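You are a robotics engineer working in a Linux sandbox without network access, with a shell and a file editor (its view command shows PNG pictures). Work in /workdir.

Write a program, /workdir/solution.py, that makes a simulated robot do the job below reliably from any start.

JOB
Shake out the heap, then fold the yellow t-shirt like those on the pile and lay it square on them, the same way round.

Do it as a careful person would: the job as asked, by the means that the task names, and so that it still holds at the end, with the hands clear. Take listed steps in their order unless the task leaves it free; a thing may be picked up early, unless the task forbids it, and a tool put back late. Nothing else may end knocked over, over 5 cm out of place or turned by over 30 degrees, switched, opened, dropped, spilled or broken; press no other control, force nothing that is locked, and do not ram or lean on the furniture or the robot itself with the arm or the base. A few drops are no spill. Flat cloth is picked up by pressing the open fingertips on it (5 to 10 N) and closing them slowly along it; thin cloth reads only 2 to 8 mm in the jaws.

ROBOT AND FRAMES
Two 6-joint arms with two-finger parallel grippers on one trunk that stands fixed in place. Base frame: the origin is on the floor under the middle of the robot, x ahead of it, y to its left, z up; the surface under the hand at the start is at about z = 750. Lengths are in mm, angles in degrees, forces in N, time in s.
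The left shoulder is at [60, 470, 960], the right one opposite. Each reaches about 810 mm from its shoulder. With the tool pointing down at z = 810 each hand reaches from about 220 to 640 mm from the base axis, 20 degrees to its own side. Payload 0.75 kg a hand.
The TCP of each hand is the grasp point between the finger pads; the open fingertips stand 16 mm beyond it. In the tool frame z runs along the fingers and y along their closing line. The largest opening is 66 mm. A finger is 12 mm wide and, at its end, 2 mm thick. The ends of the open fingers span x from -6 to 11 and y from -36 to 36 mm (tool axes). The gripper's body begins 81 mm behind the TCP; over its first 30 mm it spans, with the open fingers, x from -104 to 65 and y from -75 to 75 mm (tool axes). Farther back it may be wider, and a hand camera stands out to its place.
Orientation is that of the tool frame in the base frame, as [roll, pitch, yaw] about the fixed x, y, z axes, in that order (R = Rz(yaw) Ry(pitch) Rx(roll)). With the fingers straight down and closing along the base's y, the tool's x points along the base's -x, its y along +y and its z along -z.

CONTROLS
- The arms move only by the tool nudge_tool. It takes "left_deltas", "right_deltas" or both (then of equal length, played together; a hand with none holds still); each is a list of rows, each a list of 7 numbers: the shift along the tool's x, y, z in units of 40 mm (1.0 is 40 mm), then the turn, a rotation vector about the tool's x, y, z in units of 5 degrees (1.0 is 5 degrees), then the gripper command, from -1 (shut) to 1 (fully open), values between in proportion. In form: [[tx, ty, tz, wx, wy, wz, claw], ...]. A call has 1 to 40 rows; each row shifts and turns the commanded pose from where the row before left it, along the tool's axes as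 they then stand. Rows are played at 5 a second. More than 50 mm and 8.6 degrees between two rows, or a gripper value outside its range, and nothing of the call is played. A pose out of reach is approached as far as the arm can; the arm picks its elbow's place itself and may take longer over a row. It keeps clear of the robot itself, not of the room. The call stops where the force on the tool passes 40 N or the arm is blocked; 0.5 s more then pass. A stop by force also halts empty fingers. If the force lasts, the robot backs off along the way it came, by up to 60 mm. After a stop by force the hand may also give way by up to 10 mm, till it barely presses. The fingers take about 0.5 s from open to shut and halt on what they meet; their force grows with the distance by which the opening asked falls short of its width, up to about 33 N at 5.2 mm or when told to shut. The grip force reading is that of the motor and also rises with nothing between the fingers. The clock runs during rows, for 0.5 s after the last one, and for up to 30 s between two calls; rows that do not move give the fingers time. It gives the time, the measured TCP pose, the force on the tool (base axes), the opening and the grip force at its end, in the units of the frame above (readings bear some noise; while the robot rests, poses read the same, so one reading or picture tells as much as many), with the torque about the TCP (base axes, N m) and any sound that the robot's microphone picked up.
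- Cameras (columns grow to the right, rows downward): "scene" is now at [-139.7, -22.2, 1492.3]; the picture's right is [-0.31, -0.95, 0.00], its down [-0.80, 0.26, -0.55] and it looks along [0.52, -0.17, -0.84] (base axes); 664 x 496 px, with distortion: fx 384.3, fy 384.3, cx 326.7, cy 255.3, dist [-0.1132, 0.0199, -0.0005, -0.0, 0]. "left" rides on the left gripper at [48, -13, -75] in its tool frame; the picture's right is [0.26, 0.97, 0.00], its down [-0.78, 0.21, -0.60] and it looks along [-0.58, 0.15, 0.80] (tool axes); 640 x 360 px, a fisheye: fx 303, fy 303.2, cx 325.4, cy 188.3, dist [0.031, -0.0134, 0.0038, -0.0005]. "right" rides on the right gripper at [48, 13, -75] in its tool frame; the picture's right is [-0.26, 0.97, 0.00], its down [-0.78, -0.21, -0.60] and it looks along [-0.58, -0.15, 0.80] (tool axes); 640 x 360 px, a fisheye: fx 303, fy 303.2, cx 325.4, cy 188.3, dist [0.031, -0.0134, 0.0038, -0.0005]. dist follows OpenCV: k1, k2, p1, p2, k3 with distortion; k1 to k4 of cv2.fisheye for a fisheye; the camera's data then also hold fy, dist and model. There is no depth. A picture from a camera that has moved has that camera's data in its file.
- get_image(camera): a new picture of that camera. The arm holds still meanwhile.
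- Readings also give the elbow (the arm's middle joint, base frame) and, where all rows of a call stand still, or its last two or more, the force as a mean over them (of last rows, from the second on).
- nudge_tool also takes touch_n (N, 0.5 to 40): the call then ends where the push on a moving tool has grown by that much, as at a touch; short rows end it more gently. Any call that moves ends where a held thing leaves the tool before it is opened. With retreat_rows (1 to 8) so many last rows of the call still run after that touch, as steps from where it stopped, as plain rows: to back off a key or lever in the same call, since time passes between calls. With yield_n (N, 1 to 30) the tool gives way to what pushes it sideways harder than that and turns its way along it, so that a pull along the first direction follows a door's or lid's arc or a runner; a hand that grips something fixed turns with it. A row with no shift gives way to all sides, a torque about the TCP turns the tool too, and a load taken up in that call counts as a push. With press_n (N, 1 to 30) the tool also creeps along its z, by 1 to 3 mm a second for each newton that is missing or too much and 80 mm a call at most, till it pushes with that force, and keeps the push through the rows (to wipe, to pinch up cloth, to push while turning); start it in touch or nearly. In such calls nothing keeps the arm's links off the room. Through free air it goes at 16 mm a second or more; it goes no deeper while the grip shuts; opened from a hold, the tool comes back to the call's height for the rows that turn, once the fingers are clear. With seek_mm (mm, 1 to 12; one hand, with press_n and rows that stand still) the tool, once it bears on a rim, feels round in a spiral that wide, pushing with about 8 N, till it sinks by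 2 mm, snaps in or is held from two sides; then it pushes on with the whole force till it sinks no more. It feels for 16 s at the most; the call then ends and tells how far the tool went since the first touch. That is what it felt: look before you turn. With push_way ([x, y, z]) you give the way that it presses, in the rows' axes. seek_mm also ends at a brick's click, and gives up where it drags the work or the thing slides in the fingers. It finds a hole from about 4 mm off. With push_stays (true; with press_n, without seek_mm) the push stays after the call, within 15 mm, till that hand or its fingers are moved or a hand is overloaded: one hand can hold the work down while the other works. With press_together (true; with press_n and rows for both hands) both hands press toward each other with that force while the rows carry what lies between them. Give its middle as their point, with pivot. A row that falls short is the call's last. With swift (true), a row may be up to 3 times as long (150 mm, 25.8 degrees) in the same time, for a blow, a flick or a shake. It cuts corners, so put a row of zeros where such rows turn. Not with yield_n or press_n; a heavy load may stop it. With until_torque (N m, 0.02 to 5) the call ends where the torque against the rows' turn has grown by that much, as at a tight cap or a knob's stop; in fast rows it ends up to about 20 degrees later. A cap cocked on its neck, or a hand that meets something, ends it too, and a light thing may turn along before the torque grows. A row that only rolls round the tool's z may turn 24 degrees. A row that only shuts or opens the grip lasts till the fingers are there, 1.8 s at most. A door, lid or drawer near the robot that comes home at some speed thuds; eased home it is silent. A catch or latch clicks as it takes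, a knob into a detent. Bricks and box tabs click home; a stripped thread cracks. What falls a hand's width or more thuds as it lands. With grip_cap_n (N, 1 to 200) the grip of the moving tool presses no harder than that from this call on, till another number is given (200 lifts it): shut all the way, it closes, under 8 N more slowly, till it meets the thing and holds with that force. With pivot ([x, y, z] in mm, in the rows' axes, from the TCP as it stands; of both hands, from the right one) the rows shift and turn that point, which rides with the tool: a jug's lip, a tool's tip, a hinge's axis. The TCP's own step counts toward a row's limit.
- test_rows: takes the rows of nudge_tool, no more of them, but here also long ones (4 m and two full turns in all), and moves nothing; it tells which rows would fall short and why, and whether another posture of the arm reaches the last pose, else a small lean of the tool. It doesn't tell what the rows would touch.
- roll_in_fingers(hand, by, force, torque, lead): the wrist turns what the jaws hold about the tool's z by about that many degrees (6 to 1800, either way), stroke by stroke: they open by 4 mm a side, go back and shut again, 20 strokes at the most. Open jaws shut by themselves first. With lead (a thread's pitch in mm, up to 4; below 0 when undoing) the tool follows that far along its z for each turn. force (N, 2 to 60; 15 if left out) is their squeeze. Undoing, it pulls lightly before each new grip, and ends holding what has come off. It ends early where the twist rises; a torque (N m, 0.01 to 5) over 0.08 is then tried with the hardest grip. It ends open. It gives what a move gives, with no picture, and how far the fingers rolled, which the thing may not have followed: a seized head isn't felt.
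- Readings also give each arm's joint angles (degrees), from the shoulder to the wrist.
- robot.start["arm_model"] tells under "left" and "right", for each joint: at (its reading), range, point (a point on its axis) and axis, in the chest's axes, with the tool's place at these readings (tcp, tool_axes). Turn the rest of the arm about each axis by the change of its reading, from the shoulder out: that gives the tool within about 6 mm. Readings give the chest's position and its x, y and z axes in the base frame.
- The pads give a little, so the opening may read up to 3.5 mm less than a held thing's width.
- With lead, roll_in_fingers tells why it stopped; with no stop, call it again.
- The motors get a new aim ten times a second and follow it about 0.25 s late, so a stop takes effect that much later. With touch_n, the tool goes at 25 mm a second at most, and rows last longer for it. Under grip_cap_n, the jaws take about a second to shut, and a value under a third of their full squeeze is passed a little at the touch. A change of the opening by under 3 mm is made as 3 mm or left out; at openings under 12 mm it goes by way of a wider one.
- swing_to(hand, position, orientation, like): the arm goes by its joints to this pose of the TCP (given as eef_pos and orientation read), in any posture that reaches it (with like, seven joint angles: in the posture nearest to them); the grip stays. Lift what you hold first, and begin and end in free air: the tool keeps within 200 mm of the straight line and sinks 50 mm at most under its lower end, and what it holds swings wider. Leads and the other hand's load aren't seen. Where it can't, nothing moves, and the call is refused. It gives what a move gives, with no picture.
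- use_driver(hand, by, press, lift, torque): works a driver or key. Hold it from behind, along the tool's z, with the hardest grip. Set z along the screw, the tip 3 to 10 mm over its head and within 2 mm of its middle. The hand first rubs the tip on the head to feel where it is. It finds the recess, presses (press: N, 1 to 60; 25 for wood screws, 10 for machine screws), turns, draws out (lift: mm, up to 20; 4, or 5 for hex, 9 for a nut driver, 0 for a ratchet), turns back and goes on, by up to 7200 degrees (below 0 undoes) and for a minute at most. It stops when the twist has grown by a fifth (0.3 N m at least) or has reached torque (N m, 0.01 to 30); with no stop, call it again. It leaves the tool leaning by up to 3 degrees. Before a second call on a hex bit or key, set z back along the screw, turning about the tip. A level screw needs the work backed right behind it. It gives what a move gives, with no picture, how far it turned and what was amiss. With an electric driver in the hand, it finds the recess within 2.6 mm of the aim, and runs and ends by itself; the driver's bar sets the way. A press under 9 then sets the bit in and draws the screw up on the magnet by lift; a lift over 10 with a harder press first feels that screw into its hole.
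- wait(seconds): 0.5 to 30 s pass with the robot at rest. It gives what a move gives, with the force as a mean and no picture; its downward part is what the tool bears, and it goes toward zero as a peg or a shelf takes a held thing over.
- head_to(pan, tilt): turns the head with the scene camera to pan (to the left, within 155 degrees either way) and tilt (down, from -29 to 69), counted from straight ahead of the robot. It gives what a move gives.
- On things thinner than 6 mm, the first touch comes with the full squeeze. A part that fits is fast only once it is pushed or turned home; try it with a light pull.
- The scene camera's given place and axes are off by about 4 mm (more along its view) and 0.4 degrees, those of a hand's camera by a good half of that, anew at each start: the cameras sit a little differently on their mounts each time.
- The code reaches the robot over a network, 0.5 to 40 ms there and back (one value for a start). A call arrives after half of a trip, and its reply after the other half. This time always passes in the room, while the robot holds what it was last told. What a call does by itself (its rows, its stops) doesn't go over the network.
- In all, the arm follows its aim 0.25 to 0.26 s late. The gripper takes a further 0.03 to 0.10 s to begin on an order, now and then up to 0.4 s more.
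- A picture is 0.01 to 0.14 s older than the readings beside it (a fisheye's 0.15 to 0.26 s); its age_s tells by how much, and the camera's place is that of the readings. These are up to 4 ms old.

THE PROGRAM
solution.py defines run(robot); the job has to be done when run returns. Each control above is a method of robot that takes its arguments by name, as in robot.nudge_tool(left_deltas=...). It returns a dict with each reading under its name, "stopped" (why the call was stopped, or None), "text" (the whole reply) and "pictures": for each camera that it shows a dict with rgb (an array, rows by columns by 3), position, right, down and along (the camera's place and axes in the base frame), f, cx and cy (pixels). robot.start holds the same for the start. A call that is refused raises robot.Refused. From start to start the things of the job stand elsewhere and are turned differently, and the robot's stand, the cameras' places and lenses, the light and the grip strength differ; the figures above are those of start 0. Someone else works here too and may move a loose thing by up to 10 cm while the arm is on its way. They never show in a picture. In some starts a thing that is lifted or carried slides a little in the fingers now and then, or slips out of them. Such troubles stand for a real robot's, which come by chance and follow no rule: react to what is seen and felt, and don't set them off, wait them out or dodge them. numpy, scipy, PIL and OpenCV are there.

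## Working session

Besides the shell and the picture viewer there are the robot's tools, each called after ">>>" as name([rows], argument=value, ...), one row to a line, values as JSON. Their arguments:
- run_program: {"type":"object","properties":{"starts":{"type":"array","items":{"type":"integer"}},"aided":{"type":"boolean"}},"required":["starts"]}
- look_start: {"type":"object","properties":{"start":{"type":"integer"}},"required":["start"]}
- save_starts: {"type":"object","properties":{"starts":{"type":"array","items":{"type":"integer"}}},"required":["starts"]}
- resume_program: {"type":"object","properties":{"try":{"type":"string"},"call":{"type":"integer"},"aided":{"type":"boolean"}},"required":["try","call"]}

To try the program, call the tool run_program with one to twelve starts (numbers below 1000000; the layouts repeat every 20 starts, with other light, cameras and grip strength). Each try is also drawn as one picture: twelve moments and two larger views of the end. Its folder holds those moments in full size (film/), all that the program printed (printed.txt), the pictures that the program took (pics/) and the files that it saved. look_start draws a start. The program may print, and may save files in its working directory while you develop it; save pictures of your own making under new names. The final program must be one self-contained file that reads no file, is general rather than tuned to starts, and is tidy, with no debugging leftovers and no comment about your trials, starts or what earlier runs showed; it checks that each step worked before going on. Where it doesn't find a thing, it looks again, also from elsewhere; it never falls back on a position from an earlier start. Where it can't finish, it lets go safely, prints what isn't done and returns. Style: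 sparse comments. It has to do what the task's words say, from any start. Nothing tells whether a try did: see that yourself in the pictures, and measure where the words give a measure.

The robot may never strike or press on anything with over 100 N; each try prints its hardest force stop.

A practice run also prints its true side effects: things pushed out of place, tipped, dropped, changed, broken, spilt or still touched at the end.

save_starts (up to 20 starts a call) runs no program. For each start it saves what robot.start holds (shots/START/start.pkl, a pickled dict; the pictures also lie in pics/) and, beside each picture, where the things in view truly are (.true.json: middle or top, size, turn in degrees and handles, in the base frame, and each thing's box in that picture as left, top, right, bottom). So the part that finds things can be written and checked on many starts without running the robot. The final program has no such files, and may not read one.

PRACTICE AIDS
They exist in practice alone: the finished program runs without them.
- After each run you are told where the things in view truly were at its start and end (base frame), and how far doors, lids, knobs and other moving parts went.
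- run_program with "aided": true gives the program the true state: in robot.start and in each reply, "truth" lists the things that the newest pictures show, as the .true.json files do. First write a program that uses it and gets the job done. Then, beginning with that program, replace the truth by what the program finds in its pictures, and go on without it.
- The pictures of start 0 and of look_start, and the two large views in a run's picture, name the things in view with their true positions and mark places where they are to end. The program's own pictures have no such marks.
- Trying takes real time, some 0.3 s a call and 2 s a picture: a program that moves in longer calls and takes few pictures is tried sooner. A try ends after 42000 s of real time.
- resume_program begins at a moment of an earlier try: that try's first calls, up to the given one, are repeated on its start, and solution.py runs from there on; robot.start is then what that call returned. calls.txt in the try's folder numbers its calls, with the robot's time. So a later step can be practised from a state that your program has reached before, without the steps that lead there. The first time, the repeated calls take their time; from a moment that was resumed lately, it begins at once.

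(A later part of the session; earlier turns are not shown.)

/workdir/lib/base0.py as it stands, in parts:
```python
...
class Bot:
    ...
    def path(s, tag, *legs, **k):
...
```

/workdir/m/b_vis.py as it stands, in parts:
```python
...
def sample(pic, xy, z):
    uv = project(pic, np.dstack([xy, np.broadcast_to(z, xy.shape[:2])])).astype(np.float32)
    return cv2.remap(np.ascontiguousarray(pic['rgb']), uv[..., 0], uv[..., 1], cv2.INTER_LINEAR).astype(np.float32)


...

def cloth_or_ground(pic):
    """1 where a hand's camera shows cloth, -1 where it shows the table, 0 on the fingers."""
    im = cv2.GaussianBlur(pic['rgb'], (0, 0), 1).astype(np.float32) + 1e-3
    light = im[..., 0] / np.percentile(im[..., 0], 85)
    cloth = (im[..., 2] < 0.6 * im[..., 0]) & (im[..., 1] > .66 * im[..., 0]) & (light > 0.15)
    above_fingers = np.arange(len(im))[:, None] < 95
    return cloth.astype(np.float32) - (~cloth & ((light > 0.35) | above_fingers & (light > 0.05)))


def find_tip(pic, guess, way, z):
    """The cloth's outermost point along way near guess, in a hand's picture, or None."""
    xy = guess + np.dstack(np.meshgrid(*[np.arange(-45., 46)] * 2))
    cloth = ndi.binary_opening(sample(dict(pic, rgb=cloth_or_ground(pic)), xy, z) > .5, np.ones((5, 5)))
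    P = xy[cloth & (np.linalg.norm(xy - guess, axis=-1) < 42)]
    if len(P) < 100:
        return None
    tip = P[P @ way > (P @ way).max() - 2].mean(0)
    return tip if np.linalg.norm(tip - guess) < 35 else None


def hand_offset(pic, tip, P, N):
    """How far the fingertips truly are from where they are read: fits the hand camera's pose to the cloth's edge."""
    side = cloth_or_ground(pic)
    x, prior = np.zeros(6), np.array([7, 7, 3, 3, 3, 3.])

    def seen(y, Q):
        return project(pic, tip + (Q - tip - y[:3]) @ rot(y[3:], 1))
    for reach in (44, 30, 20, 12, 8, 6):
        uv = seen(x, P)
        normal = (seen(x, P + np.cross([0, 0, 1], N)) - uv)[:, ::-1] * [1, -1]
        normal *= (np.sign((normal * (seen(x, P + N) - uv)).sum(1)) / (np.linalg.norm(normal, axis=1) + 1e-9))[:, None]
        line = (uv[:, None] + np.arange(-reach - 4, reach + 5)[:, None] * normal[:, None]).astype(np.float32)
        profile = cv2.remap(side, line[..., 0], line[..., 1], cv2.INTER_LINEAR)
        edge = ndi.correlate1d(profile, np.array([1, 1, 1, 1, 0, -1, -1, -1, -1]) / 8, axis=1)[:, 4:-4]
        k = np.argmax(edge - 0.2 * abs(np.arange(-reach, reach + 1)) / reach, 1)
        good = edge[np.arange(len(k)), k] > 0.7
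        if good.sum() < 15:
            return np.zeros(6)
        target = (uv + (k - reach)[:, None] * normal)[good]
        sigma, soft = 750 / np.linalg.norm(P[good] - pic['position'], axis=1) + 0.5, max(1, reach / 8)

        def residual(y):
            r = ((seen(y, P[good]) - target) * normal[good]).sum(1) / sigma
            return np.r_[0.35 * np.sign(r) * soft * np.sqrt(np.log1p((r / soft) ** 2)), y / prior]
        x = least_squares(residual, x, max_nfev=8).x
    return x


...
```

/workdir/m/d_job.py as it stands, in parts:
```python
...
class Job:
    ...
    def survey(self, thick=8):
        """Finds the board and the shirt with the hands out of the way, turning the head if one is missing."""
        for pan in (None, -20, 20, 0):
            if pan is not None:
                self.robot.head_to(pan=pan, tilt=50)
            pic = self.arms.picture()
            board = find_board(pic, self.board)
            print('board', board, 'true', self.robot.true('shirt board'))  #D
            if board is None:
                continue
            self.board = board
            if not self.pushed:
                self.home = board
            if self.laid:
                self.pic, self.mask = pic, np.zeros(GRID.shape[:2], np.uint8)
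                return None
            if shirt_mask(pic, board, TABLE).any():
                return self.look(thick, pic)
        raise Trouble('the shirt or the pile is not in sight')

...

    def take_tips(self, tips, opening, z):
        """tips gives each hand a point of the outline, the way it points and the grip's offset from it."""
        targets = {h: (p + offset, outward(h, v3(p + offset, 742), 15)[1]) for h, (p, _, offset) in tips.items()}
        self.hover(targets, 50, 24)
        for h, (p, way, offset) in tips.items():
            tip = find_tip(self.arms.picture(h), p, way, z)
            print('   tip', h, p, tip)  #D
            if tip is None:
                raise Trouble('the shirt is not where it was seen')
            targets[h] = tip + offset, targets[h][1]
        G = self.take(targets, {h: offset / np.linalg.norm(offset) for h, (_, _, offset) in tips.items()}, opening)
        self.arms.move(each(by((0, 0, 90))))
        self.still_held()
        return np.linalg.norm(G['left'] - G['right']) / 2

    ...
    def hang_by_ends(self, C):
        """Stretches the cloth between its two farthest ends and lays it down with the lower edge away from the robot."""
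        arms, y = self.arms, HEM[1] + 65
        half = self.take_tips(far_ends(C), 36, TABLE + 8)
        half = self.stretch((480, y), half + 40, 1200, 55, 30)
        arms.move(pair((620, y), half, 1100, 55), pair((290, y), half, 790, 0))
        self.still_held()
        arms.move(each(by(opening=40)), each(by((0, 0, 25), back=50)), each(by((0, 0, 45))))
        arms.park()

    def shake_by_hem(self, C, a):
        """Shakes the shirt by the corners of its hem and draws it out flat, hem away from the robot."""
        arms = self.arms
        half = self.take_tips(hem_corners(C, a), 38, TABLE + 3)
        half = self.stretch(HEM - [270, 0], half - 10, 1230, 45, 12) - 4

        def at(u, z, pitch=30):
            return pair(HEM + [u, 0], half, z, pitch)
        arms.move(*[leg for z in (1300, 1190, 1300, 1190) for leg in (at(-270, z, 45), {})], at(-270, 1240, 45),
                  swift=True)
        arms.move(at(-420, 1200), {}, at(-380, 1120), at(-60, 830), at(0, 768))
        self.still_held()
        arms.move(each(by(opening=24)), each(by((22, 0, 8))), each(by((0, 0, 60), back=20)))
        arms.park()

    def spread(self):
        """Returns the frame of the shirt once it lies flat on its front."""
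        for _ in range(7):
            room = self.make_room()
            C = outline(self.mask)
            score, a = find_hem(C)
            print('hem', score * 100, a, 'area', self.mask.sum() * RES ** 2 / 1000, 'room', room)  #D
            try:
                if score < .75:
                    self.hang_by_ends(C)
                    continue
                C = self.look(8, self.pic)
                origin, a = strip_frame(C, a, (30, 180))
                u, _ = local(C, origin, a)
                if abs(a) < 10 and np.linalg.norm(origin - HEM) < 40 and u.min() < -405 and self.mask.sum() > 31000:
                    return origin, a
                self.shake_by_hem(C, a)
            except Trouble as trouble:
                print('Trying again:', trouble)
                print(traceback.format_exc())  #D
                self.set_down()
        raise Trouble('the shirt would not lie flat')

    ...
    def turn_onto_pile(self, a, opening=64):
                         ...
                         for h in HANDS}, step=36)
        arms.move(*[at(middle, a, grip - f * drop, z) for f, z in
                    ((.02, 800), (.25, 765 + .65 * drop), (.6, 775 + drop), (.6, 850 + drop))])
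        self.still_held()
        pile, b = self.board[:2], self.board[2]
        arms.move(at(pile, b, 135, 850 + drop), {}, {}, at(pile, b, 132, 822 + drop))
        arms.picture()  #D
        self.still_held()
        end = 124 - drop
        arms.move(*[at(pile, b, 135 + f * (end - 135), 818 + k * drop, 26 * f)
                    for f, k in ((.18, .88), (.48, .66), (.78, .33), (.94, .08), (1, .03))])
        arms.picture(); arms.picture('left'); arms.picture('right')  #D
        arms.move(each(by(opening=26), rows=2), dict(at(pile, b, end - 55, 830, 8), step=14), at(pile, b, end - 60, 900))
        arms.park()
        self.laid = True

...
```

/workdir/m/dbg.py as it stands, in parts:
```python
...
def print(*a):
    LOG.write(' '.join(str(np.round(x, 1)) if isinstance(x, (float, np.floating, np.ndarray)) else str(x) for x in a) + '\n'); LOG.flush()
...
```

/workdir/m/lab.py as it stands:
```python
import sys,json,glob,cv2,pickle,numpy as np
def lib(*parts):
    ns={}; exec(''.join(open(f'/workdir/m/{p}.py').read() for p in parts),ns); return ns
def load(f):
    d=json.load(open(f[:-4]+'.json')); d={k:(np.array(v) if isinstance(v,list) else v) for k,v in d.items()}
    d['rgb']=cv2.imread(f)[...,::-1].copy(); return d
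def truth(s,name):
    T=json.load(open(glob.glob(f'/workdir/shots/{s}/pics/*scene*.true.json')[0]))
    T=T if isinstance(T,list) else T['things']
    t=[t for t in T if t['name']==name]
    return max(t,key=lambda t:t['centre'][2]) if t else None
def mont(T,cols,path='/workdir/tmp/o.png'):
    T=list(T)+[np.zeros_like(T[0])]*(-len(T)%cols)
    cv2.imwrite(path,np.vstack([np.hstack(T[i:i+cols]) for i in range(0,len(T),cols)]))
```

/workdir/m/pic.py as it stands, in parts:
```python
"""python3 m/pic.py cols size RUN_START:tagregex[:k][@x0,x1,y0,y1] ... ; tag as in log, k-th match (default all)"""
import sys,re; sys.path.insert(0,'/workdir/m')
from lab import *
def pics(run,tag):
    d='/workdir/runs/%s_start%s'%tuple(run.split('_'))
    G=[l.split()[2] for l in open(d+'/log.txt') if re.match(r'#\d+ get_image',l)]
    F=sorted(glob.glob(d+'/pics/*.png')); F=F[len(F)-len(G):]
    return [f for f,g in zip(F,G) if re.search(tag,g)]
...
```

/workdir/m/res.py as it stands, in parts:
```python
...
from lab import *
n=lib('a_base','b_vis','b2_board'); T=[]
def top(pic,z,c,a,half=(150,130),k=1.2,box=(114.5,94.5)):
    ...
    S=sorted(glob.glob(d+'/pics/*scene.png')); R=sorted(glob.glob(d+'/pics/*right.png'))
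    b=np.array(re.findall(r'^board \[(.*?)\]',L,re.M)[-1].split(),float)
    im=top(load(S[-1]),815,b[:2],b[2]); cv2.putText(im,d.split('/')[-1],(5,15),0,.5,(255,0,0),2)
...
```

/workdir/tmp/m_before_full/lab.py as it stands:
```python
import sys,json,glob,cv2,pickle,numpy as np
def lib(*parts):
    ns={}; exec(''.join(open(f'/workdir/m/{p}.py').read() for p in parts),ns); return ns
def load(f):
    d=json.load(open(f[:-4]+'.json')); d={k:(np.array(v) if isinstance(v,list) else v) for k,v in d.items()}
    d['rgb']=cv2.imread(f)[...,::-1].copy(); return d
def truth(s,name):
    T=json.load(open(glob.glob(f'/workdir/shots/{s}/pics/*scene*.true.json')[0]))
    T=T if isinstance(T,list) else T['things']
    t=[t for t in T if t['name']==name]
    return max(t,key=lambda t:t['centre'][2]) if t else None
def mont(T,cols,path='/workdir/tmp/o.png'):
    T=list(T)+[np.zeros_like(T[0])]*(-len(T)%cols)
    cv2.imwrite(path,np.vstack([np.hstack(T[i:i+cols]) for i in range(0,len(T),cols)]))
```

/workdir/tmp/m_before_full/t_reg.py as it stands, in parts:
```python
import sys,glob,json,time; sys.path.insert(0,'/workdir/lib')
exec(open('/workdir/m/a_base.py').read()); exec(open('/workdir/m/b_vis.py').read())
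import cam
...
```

```bash
cd /workdir; sed -n '/^packet/,/survey/p' runs/027_start3/log.txt | cut -c1-200; python3 m/pic.py 3 640 '027_3:turn_onto_pile:2,3,4,5' '027_3:inspect:0,1'; cp tmp/o.png tmp/a.png; python3 m/res.py 027; python3 -c "
import cv2,numpy as np
a=cv2.imread('/workdir/tmp/a.png');b=cv2.imread('/workdir/tmp/o.png')[:,:588]
b=cv2.resize(b,None,fx=1.5,fy=1.5);b=cv2.copyMakeBorder(b,0,0,0,a.shape[1]-b.shape[1],0)
cv2.imwrite('/workdir/tmp/o.png',np.vstack([a,b]))"
```

```text
packet [374.5 -16.6] 3.0 top -119.5 end 114.3 [86, 82, 95, 90, 92, 93, 87, 93]
#5 nudge_tool hover<line_up<turn_onto_pile dt 5 12:22 clock 108.7 stop None
    l [455, 86, 837] lag [-1, 4, -5] F [2, -1, 3] w 64.0 q [32, 46, -71]
    r [467, -107, 841] lag [1, -2, -5] F [2, 1, 3] w 62.2 q [22, 57, -69]
#6 get_image line_up<turn_onto_pile.l dt 2 12:22 clock None stop None
   align left [ 6.5  3.5  0.9 -1.9  1.3  1.6]
#7 get_image line_up<turn_onto_pile.r dt 2 12:22 clock None stop None
   align right [ 4.6 -1.3  1.3  1.4  3.1 -2.5]
#8 nudge_tool pinch<take<turn_onto_pile dt 9 12:23 clock 110.1 stop None
    l [448, 55, 755] lag [-3, 6, -7] F [-7, 6, 7] w 64.4 q [32, 38, -70]
    r [458, -82, 760] lag [-2, -1, -3] F [-3, -3, 6] w 62.2 q [21, 44, -69]
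#9 nudge_tool press<pinch<take dt 10 12:23 clock 110.8 stop None
    l [449, 54, 755] lag [-2, 5, -4] F [-5, 4, 7] w 64.4 q [33, 38, -70]
    r [458, -81, 760] lag [-1, 1, 0] F [2, 0, 7] w 62.2 q [22, 44, -69]
#10 nudge_tool press<pinch<take dt 9 12:23 clock 111.5 stop None
    l [450, 53, 755] lag [0, 3, -2] F [-2, 4, 8] w 64.4 q [33, 37, -71]
    r [459, -80, 759] lag [0, 2, 2] F [-1, -1, 10] w 62.2 q [22, 44, -69]
#11 nudge_tool press<pinch<take dt 9 12:23 clock 112.2 stop None
    l [450, 52, 755] lag [1, 2, 1] F [-1, 2, 8] w 64.4 q [33, 37, -71]
#12 nudge_tool pinch<take<turn_onto_pile dt 27 12:24 clock 114.1 stop None
    l [448, 48, 754] lag [-1, -2, 3] F [-4, 3, 10] w 14.1 q [34, 36, -72]
    r [458, -78, 758] lag [-1, 4, 5] F [-7, -6, 13] w 15.9 q [22, 43, -70]
#13 nudge_tool pinch<take<turn_onto_pile dt 20 12:24 clock 115.0 stop None
    l [448, 47, 754] lag [-1, -3, 6] F [-6, 4, 12] w 7.8 q [34, 37, -72]
    r [459, -77, 758] lag [0, 5, 8] F [-3, -2, 14] w 7.4 q [22, 43, -70]
#14 nudge_tool pinch<take<turn_onto_pile dt 17 12:24 clock 115.7 stop None
    l [448, 47, 754] lag [-1, -3, 4] F [-3, 2, 10] w 7.8 q [34, 37, -72]
    r [459, -77, 758] lag [0, 5, 6] F [-2, -1, 14] w 7.4 q [22, 43, -70]
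#15 nudge_tool turn_onto_pile dt 46 12:25 clock 118.8 stop None
    l [334, 47, 1035] lag [0, 2, -21] F [1, -1, -4] w 7.4 q [19, 67, -41]
    r [340, -91, 1037] lag [-1, -1, -19] F [0, 0, -4] w 7.0 q [16, 78, -48]
#16 nudge_tool turn_onto_pile dt 37 12:26 clock 121.8 stop None
    l [503, -191, 1014] lag [3, 0, -14] F [-2, 3, 2] w 6.7 q [53, 16, -81]
    r [514, -322, 1014] lag [-3, 2, -14] F [10, 3, 2] w 7.0 q [22, 92, -88]
#17 get_image turn_onto_pile.s dt 1 12:26 clock None stop None
    T [[499, -204, 862], [505, -293, 852], [502, -322, 937], [506, -187, 959]] [526.0, -236.0, 826.0] 0.1 1050.0
#18 nudge_tool turn_onto_pile dt 40 12:26 clock 124.6 stop None
    l [290, -214, 817] lag [2, 3, -8] F [2, -4, 3] w 6.7 q [-15, 46, -5]
    r [306, -352, 824] lag [2, -1, -1] F [1, -2, 3] w 7.0 q [83, 21, -170]
#19 get_image turn_onto_pile.s dt 1 12:26 clock None stop None
    T [[424, -224, 817], [436, -332, 809], [377, -342, 824], [355, -206, 814]] [478.0, -257.0, 805.0] 0.2 849.0
#20 get_image turn_onto_pile.l dt 2 12:26 clock None stop None
#21 get_image turn_onto_pile.r dt 2 12:26 clock None stop None
#22 nudge_tool turn_onto_pile dt 31 12:27 clock 127.0 stop None
    l [226, -218, 866] lag [-3, 6, -34] F [3, -8, -4] w 25.5 q [8, 53, -11]
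    r [241, -359, 891] lag [-4, -1, -9] F [0, 0, -4] w 26.3 q [26, 58, -102]
#23 nudge_tool park<turn_onto_pile dt 4 12:27 clock 129.2 stop None
    l [279, 496, 1028] lag [-11, -4, -2] F [-4, -2, -4] w 45.5 q [0, 89, -17]
    r [287, -499, 1020] lag [-3, 1, -10] F [-4, 2, -4] w 46.2 q [0, 87, -18]
#24 get_image survey.s dt 1 12:27 clock None stop None
```

View /workdir/tmp/o.png

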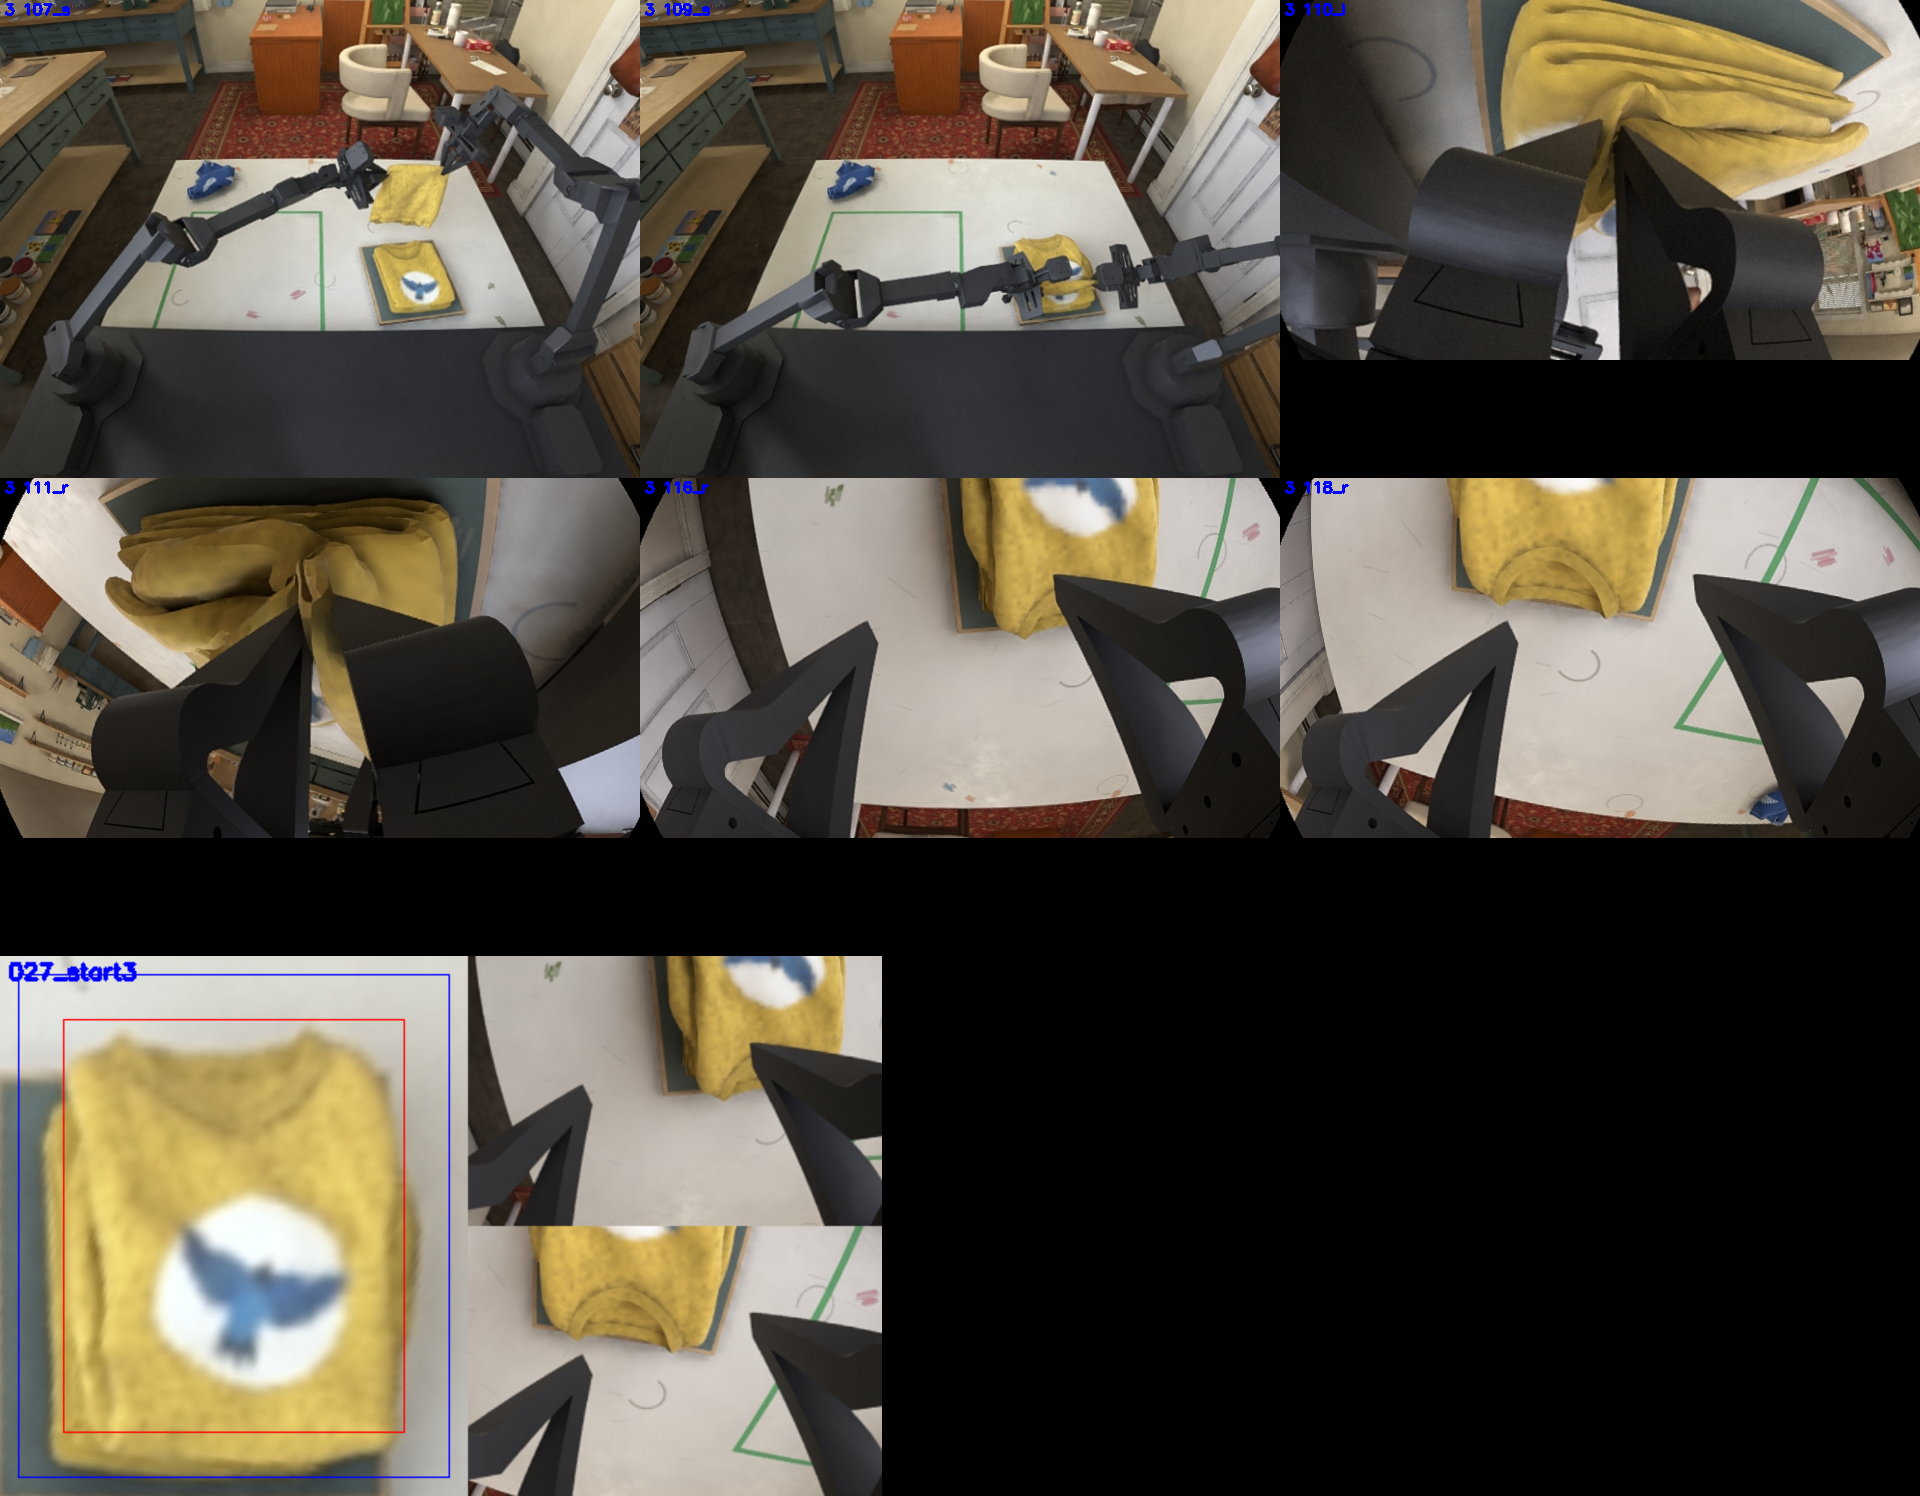

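```bash
cd /workdir; python3 - <<'E'
s=open('m/d_job.py').read()
s=s.replace("end = 124 - drop","end = 132 - drop")
open('m/d_job.py','w').write(s)
s=open('m/b_vis.py').read()
old=s[s.index("def find_tip"):s.index("def hand_offset")]
new='''def find_tip(pic, guess, way, z):
    """The cloth's outermost point along way near guess, in a hand's picture, or None."""
    d = np.dstack(np.meshgrid(*[np.arange(-45., 46)] * 2))
    cloth = ndi.binary_opening(sample(dict(pic, rgb=cloth_or_ground(pic)), guess + d, z) > .5, np.ones((7, 7)))
    edge = d[cloth & ~ndi.binary_erosion(cloth) & (np.linalg.norm(d, axis=-1) < 32)]
    if len(edge) < 15:
        return None
    merit = edge @ way - (edge ** 2).sum(1) / 60
    return guess + edge[merit > merit.max() - 1.5].mean(0)


'''
s=s.replace(old,new)
s=s.replace("    cloth = (im[..., 2] < 0.6 * im[..., 0]) & (im[..., 1] > .66 * im[..., 0]) & (light > 0.15)\n",
"""    pale, warm = im[..., 2] / im[..., 0], (im[..., 1] > .66 * im[..., 0]) & (light > 0.15)
    cloth = warm & (pale < min(.6, np.median(np.r_[pale[warm & (pale < .6)], .6]) + .15))
""")
open('m/b_vis.py','w').write(s)
E
cat > m/t_tip.py <<'E'
import sys,re; sys.path.insert(0,'/workdir/m')
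from pic import *
n=lib('a_base','b_vis','b2_board'); T=[]
for it in sys.argv[2:]:
    d='/workdir/runs/%s_start%s'%tuple(it.split('_'))
    F=sorted(glob.glob(d+'/pics/*.png')); G=[l.split()[2] for l in open(d+'/log.txt') if re.match(r'#\d+ get_image',l)]; F=F[len(F)-len(G):]
    B=[np.array(b.split(),float) for b in re.findall(r'^board \[(.*?)\]',open(d+'/log.txt').read(),re.M)]
    k=0; cnt=0
    for f,g in zip(F,G):
        if g.startswith('survey'): scene=load(f); board=n['find_board'](scene)
        if 'take_tips' in g and sys.argv[1] in g and cnt<2:
            cnt+=1; h='left' if g[-1]=='l' else 'right'
            if 'hang' in g: C=n['outline'](n['shirt_mask'](scene,board,762)); p,way,off=n['far_ends'](C)[h]; z=758
            else:
                C=n['outline'](n['shirt_mask'](scene,board,754)); p,way,off=n['hem_corners'](C,n['find_hem'](C)[1])[h]; z=753
            pic=load(f); tip=n['find_tip'](pic,p,way,z)
            U,V=np.meshgrid(np.arange(60,-60,-.5),np.arange(60,-60,-.5),indexing='ij'); xy=p+np.dstack([U,V])
            im=n['sample'](pic,xy,z)[...,::-1].astype(np.uint8).copy()
            m=(n['sample'](dict(pic,rgb=n['cloth_or_ground'](pic)),xy,z)>.5).astype(np.uint8)
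            cv2.drawContours(im,cv2.findContours(m,cv2.RETR_LIST,1)[0],-1,(0,160,0),1)
            px=lambda q:(int(120-2*(q-p)[1]),int(120-2*(q-p)[0]))
            cv2.polylines(im,[np.array([px(q) for q in C])],True,(255,100,0),1)
            cv2.circle(im,px(p),3,(255,0,0),-1)
            if tip is not None: cv2.circle(im,px(tip),3,(0,0,255),-1); cv2.circle(im,px(tip+off),4,(0,0,0),1)
            cv2.putText(im,it+h[0],(3,13),0,.5,(255,0,0),1); T.append(im)
mont(T,8)
E
python3 m/t_tip.py hang 025_{0,1,2,3,5,7,8,9,12,15,18,19}; cp tmp/o.png tmp/a.png;  python3 m/t_tip.py shake 025_{0,1,2,3,5,7,8,9,12,15,18,19}; python3 -c "
import cv2,numpy as np
cv2.imwrite('/workdir/tmp/o.png',np.vstack([cv2.imread('/workdir/tmp/a.png'),cv2.imread('/workdir/tmp/o.png')]))"
```

```text
(no output)
```

View /workdir/tmp/o.png

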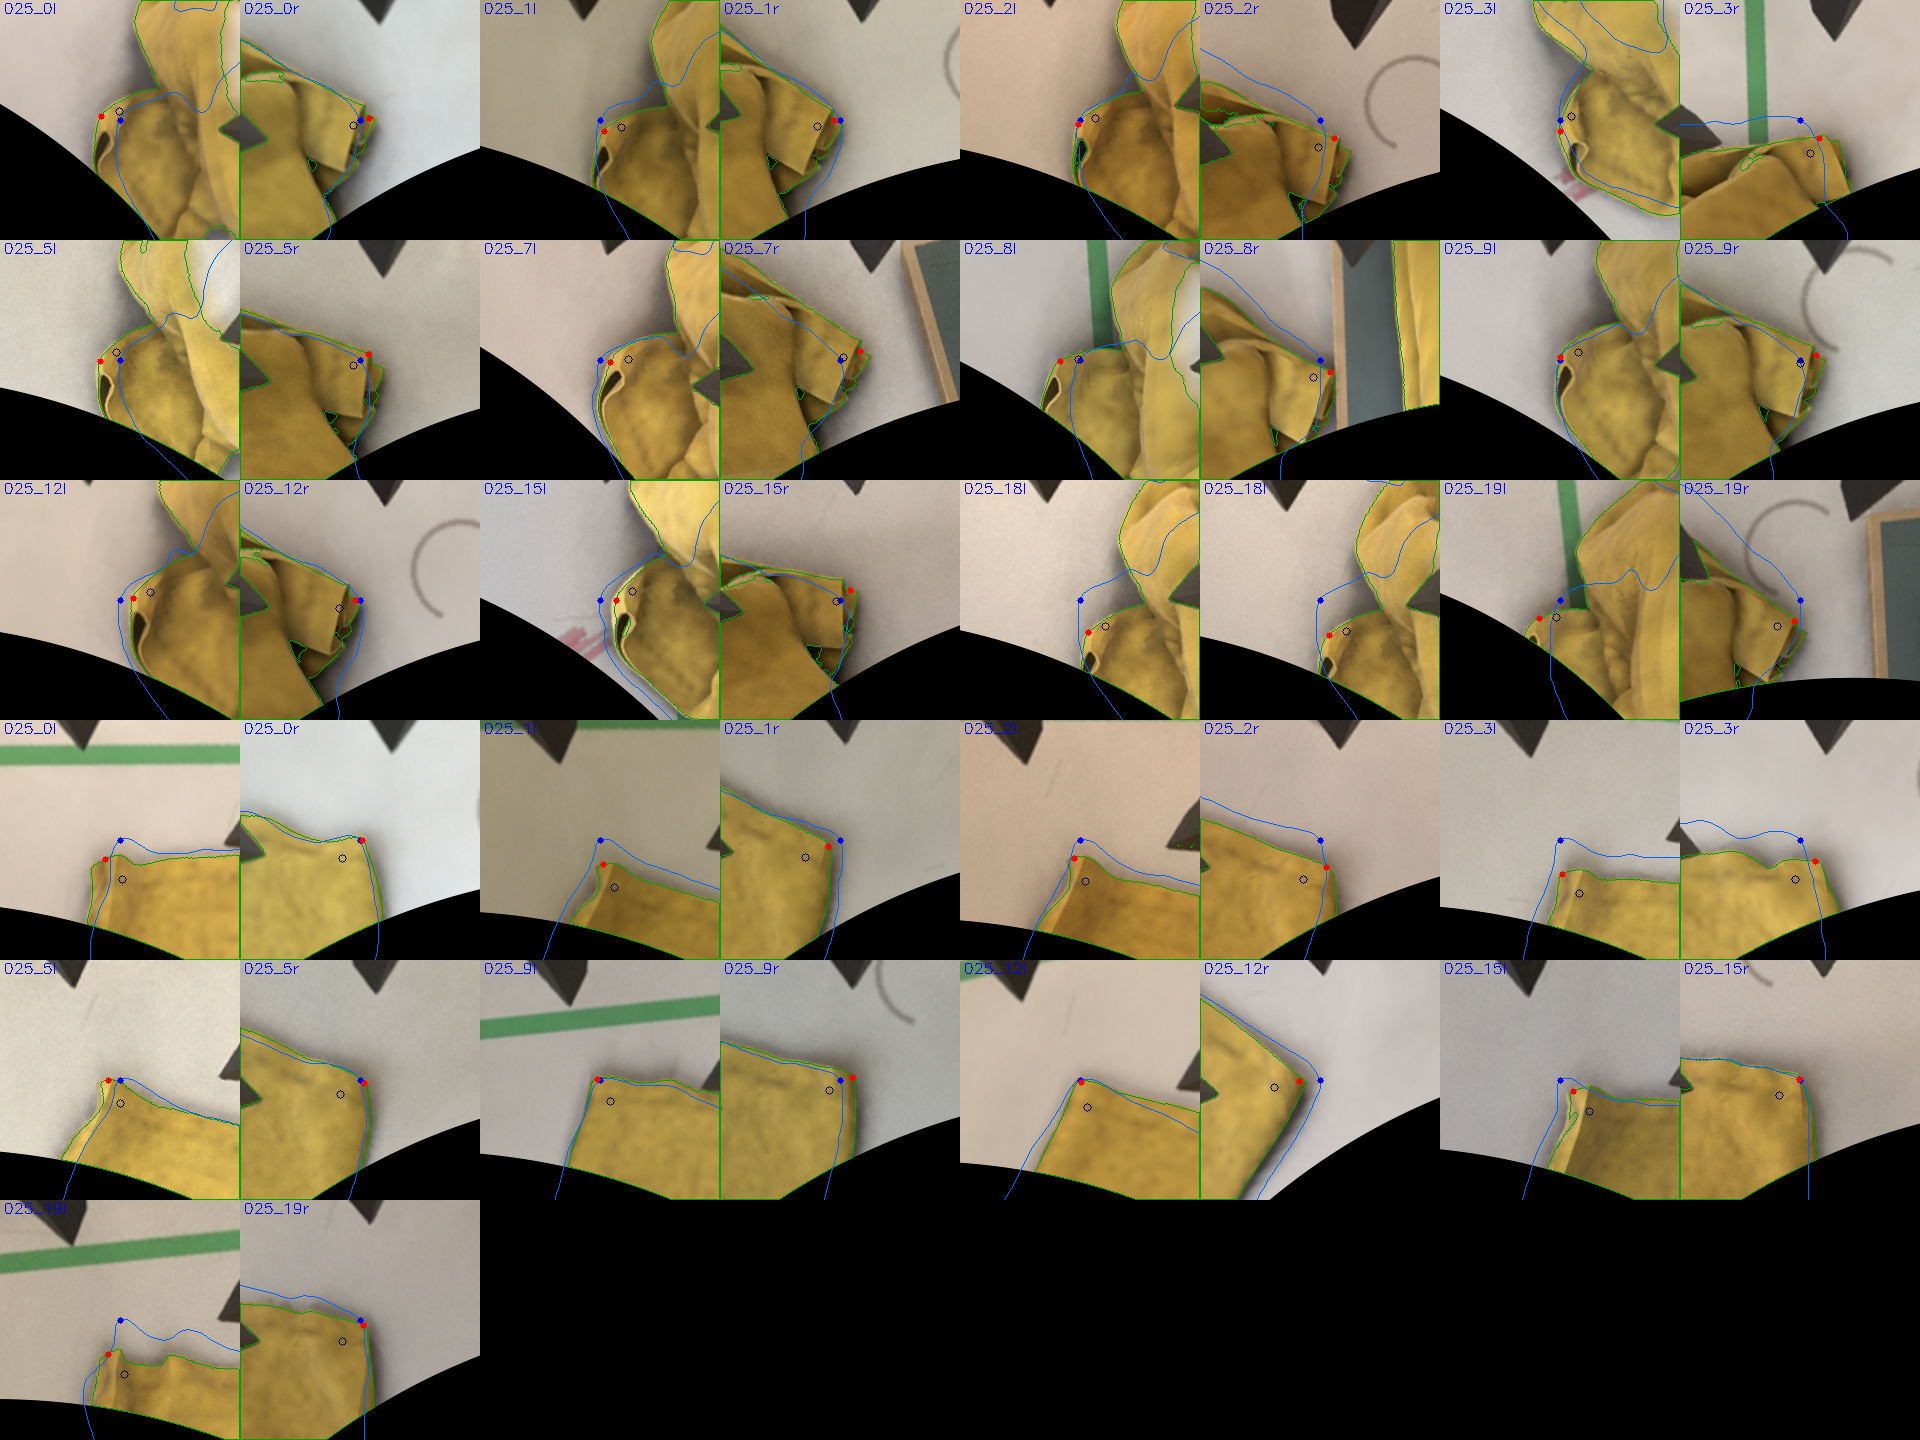

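```bash
cd /workdir; cat > m/st.py <<'E'
import sys,re,glob
for r in sys.argv[1:]:
  for d in sorted(glob.glob(f'/workdir/runs/{r}*'),key=lambda d:int(d.split('start')[-1])):
    L=open(d+'/log.txt').read().split('\n'); out=[]; last=None
    for i,l in enumerate(L):
        if re.match(r'#\d+ nudge_tool stretch',l):
            B=[x for x in L[i+1:i+4] if re.match(r'    [lr] \[',x)]
            v=[[float(t) for t in re.findall(r'-?\d+\.?\d*',x)] for x in B]
            tag=l.split()[2].split('<')[1][:5]
            if tag!=last or i>j+6: out.append('\n   '+tag)
            last=tag; j=i
            out.append('| %d p%d F%d w%.1f,%.1f'%((v[0][1]-v[1][1])/2,v[1][4]-v[0][4],v[1][7]-v[0][7],v[0][9],v[1][9]))
    print(d.split('/')[-1],' '.join(out))
E
python3 m/st.py 025; sed -n '1,400p' runs/025_start12/log.txt | grep -n "Trying\|^hem\|tip " | head -40
```

```text
025_start0 
   hang_ | 146 p2 F-7 w2.6,3.5 | 173 p6 F10 w2.6,3.5 | 203 p8 F10 w2.6,3.5 | 229 p15 F13 w2.6,3.5 | 244 p44 F26 w2.7,3.7 
   shake | 130 p1 F-1 w2.2,2.9 | 138 p8 F13 w2.2,2.9 | 148 p12 F16 w2.2,2.9 | 156 p20 F20 w2.2,2.9
025_start1 
   hang_ | 140 p2 F-1 w2.4,2.9 | 167 p7 F14 w2.4,2.9 | 197 p7 F13 w2.4,2.9 | 224 p12 F11 w2.4,2.9 | 241 p38 F23 w2.4,2.9 
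   shake | 126 p0 F-1 w2.4,2.9 | 135 p6 F13 w2.4,2.9 | 145 p11 F16 w2.4,2.9 | 152 p20 F22 w2.4,2.9
025_start2 
   hang_ | 146 p-1 F1 w2.3,2.3 | 174 p3 F11 w2.3,2.3 | 204 p3 F11 w2.3,2.3 | 232 p7 F10 w2.3,2.3 | 251 p29 F19 w2.3,2.5 
   shake | 135 p-2 F1 w2.3,2.9 | 142 p8 F16 w2.3,2.9 | 150 p15 F20 w2.3,2.9 | 157 p26 F25 w2.3,2.9
025_start3 
   hang_ | 142 p3 F1 w3.0,5.2 | 171 p7 F14 w3.0,5.2 | 201 p8 F9 w3.0,5.2 | 226 p16 F16 w3.0,5.5 
   shake | 128 p-2 F-1 w2.2,3.3 | 135 p8 F17 w2.2,3.3 | 144 p15 F20 w2.2,3.3 | 151 p25 F24 w2.2,3.3
025_start5 
   hang_ | 145 p3 F3 w2.7,3.8 | 174 p7 F11 w2.7,3.8 | 204 p8 F11 w2.7,3.8 | 230 p16 F11 w2.7,3.8 | 245 p46 F24 w2.7,3.8 
   shake | 133 p0 F-1 w3.4,3.0 | 141 p9 F13 w3.4,3.0 | 148 p17 F18 w3.4,3.0
025_start7 
   hang_ | 145 p-3 F-7 w2.2,5.3 | 170 p7 F12 w2.2,5.3 | 201 p6 F9 w2.2,5.3 | 229 p10 F12 w2.2,5.6 | 263 p1 F0 w2.2,0.0
025_start8 
025_start9 
   hang_ | 143 p3 F0 w2.4,3.3 | 170 p9 F12 w2.4,3.3 | 202 p6 F11 w2.4,3.3 | 227 p15 F14 w2.4,3.3 | 244 p42 F23 w2.9,3.5 
   shake | 136 p0 F-1 w2.9,2.9 | 143 p9 F16 w2.9,2.9 | 151 p18 F20 w2.9,2.9
025_start12 
   hang_ | 137 p1 F0 w2.4,2.8 | 165 p6 F12 w2.4,2.8 | 195 p5 F12 w2.4,2.8 | 223 p7 F13 w2.4,2.8 | 241 p32 F21 w2.4,2.8 
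   shake | 129 p7 F-3 w3.2,0.0 
   hang_ | 212 p8 F2 w3.8,1.6 | 237 p18 F13 w4.0,1.2
025_start15 
   hang_ | 140 p5 F1 w2.9,3.3 | 170 p6 F12 w2.9,3.3 | 200 p4 F12 w2.9,3.3 | 227 p10 F12 w3.1,3.3 | 244 p35 F20 w4.0,3.4 
   shake | 126 p-4 F-1 w2.4,2.9 | 134 p4 F15 w2.4,2.9 | 143 p11 F17 w2.4,2.9 | 150 p21 F23 w2.4,2.9
025_start18 
025_start19 
   hang_ | 129 p0 F-4 w1.7,2.9 | 143 p32 F26 w1.7,2.9 
   shake | 119 p-5 F0 w3.1,2.3 | 126 p4 F13 w3.1,2.3 | 137 p7 F17 w3.1,2.3 | 146 p14 F19 w3.1,2.3 | 152 p25 F26 w3.1,2.3
36:hem 0 0 area 27.4 room True
41:   tip left [482.  163.2] [483.1 156.5]
43:   tip right [554.  -46.3] [555.1 -43.9]
89:hem 98.2 -30 area 88.1 room True
94:   tip left [565.6 187.7] [564.9 186.7]
96:   tip right [410.  -83.6] [409.1 -73.9]
122:Trying again: stopped in row 6 (right hand): the held thing left the tool; the commanded pose is now the measured one
155:hem 56.8 15 area 49.5 room True
160:   tip left [481.7 324. ] [488.3 321.9]
162:   tip right [414.  -45.9] [417.2 -40.9]
197:hem 98.7 6 area 109.0 room True
202:   tip left [539.6 241.6] [539.1 243.7]
204:   tip right [572.8 -69.2] [572.2 -64.3]
239:Trying again: the fingers caught no cloth
266:hem 96.8 3 area 117.8 room True
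271:   tip left [576.9 241.2] [574.7 244. ]
273:   tip right [587.2 -63.7] [587.6 -56.9]
308:Trying again: the fingers caught no cloth
335:hem 94.6 -3 area 123.9 room True
340:   tip left [607.6 239.2] [604.5 241. ]
342:   tip right [605.2 -59.7] [604.3 -53. ]
377:Trying again: the fingers caught no cloth
```

```bash
cd /workdir; sed -n '89,122p;197,239p' runs/025_start12/log.txt | cut -c1-170; python3 m/pic.py 4 480 '025_12:survey|take_tips:4,5,6,7,10,11,12,13'
```

```text
hem 98.2 -30 area 88.1 room True
#34 nudge_tool hover<take_tips<shake_by_hem dt 8 10:33 clock 43.2 stop None
    l [550, 188, 807] lag [2, 0, 5] F [2, -1, 3] w 50.2 q [1, 48, 0]
    r [404, -74, 808] lag [2, 2, 6] F [0, 1, 3] w 48.8 q [0, 42, 1]
#35 get_image take_tips<shake_by_hem<spread.l dt 2 10:33 clock None stop None
   tip left [565.6 187.7] [564.9 186.7]
#36 get_image take_tips<shake_by_hem<spread.r dt 2 10:33 clock None stop None
   tip right [410.  -83.6] [409.1 -73.9]
#37 nudge_tool pinch<take<take_tips dt 11 10:33 clock 44.4 stop None
    l [553, 184, 759] lag [1, 0, 8] F [-10, 7, 9] w 38.2 q [1, 43, 0]
    r [406, -62, 756] lag [0, -1, 5] F [-6, -7, 6] w 37.8 q [0, 38, 1]
#38 nudge_tool press<pinch<take dt 17 10:34 clock 45.2 stop None
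    r [407, -61, 756] lag [2, 0, 8] F [-6, -6, 7] w 37.8 q [0, 37, 1]
#39 nudge_tool press<pinch<take dt 20 10:34 clock 45.9 stop None
    r [408, -60, 756] lag [3, 2, 10] F [-3, -5, 7] w 37.8 q [0, 37, 1]
#40 nudge_tool press<pinch<take dt 21 10:34 clock 46.6 stop None
    r [409, -59, 756] lag [4, 3, 12] F [-5, -6, 10] w 37.8 q [0, 36, 1]
#41 nudge_tool pinch<take<take_tips dt 24 10:35 clock 47.6 stop None
    l [554, 181, 757] lag [2, -3, 9] F [-10, 6, 10] w 15.8 q [0, 43, 0]
    r [407, -57, 756] lag [3, 6, 15] F [-6, -7, 12] w 16.4 q [0, 36, 1]
#42 nudge_tool pinch<take<take_tips dt 28 10:35 clock 48.5 stop None
    l [554, 180, 757] lag [2, -4, 11] F [-7, 3, 9] w 3.6 q [1, 42, 0]
    r [407, -55, 756] lag [2, 7, 17] F [-6, -6, 15] w 7.6 q [0, 36, 1]
#43 nudge_tool pinch<take<take_tips dt 22 10:36 clock 49.2 stop None
    l [555, 180, 757] lag [2, -4, 9] F [-7, 4, 10] w 3.6 q [1, 42, 0]
    r [407, -55, 756] lag [3, 7, 15] F [-4, -5, 12] w 7.4 q [0, 36, 1]
#44 nudge_tool take_tips<shake_by_hem<spread dt 37 10:36 clock 50.7 stop None
    l [547, 184, 823] lag [-5, 0, -15] F [-1, 2, -5] w 3.2 q [1, 54, 0]
    r [398, -66, 818] lag [-7, -3, -13] F [0, 0, -5] w 1.8 q [0, 47, 1]
#45 nudge_tool stretch<shake_by_hem<spread dt 41 10:37 clock 52.9 stop stopped in row 6 (right hand): the held thing left the tool; the commanded pose is now the measured
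    TEXT stopped in row 6 (right hand): the held thing left the tool; the commanded pose is now the measured one
    l [455, 159, 1046] lag [85, 21, -184] F [-2, 2, -2] w 3.2 q [2, 56, -2]
    r [384, -100, 1041] lag [14, 28, -189] F [-1, -1, -2] w 0.0 q [0, 55, 0]
Trying again: stopped in row 6 (right hand): the held thing left the tool; the commanded pose is now the measured one
hem 98.7 6 area 109.0 room True
#67 nudge_tool hover<take_tips<shake_by_hem dt 7 10:43 clock 83.2 stop None
    l [523, 235, 798] lag [-3, 1, -4] F [2, -1, 3] w 48.8 q [0, 42, 0]
    r [557, -71, 797] lag [-1, -6, -5] F [1, 0, 3] w 50.0 q [0, 65, 0]
#68 get_image take_tips<shake_by_hem<spread.l dt 2 10:43 clock None stop None
   tip left [539.6 241.6] [539.1 243.7]
#69 get_image take_tips<shake_by_hem<spread.r dt 1 10:44 clock None stop None
   tip right [572.8 -69.2] [572.2 -64.3]
#70 nudge_tool pinch<take<take_tips dt 9 10:44 clock 84.4 stop None
    l [531, 232, 758] lag [0, -2, 7] F [-10, 4, 18] w 37.6 q [0, 36, 0]
    r [563, -59, 756] lag [1, -3, 4] F [-12, -9, 11] w 38.0 q [2, 61, 0]
#71 nudge_tool pinch<take<take_tips dt 14 10:44 clock 85.3 stop None
    l [531, 228, 757] lag [1, -6, 8] F [-6, 1, 17] w 13.6 q [0, 36, 0]
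    r [563, -54, 756] lag [1, 2, 8] F [-5, -4, 13] w 15.6 q [2, 61, -1]
#72 nudge_tool pinch<take<take_tips dt 24 10:44 clock 86.8 stop None
    l [532, 227, 756] lag [1, -7, 10] F [-10, 3, 18] w 0.0 q [0, 35, 0]
    r [563, -52, 756] lag [1, 4, 10] F [1, 2, 14] w 2.2 q [2, 60, -1]
#73 nudge_tool pinch<take<take_tips dt 12 10:44 clock 87.5 stop None
    l [532, 227, 756] lag [1, -7, 8] F [-8, 2, 16] w 0.0 q [0, 35, 0]
    r [563, -52, 756] lag [1, 4, 8] F [8, 6, 13] w 2.2 q [2, 60, -1]
#74 nudge_tool take<take_tips<shake_by_hem dt 16 10:45 clock 88.4 stop None
    l [525, 239, 774] lag [-6, 5, -18] F [10, -3, -4] w 37.6 q [0, 40, 0]
#75 nudge_tool pinch<take<take_tips dt 21 10:45 clock 89.5 stop None
    l [527, 229, 758] lag [1, 2, 7] F [-6, 4, 16] w 37.4 q [0, 36, 1]
#76 nudge_tool pinch<take<take_tips dt 16 10:45 clock 90.5 stop None
    l [526, 225, 757] lag [0, -3, 9] F [-10, 5, 18] w 15.8 q [-1, 36, 1]
#77 nudge_tool pinch<take<take_tips dt 17 10:46 clock 91.4 stop None
    l [527, 222, 756] lag [1, -5, 10] F [-6, 2, 18] w 0.0 q [-1, 35, 1]
#78 nudge_tool pinch<take<take_tips dt 11 10:46 clock 92.2 stop None
    l [527, 222, 756] lag [1, -5, 8] F [-5, 3, 16] w 0.0 q [-1, 35, 1]
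#79 nudge_tool take<take_tips<shake_by_hem dt 15 10:46 clock 93.1 stop None
    l [518, 232, 772] lag [-8, 5, -20] F [4, -2, -4] w 37.6 q [-1, 40, 1]
#80 nudge_tool pinch<take<take_tips dt 17 10:46 clock 94.2 stop None
    l [524, 223, 758] lag [3, 1, 7] F [-5, 4, 17] w 37.2 q [-1, 36, 2]
#81 nudge_tool pinch<take<take_tips dt 18 10:47 clock 95.3 stop None
    l [523, 217, 757] lag [2, -4, 8] F [-3, 1, 16] w 14.4 q [-1, 35, 3]
#82 nudge_tool pinch<take<take_tips dt 15 10:47 clock 96.2 stop None
    l [522, 215, 756] lag [1, -6, 10] F [-5, 2, 18] w 0.0 q [-1, 35, 2]
#83 nudge_tool pinch<take<take_tips dt 11 10:47 clock 96.9 stop None
    l [522, 215, 756] lag [1, -6, 8] F [-5, 1, 15] w 0.0 q [-1, 35, 2]
#84 nudge_tool take<take_tips<shake_by_hem dt 16 10:47 clock 97.9 stop None
    l [515, 227, 772] lag [-6, 6, -20] F [5, -2, -4] w 37.6 q [-1, 40, 2]
Trying again: the fingers caught no cloth
```

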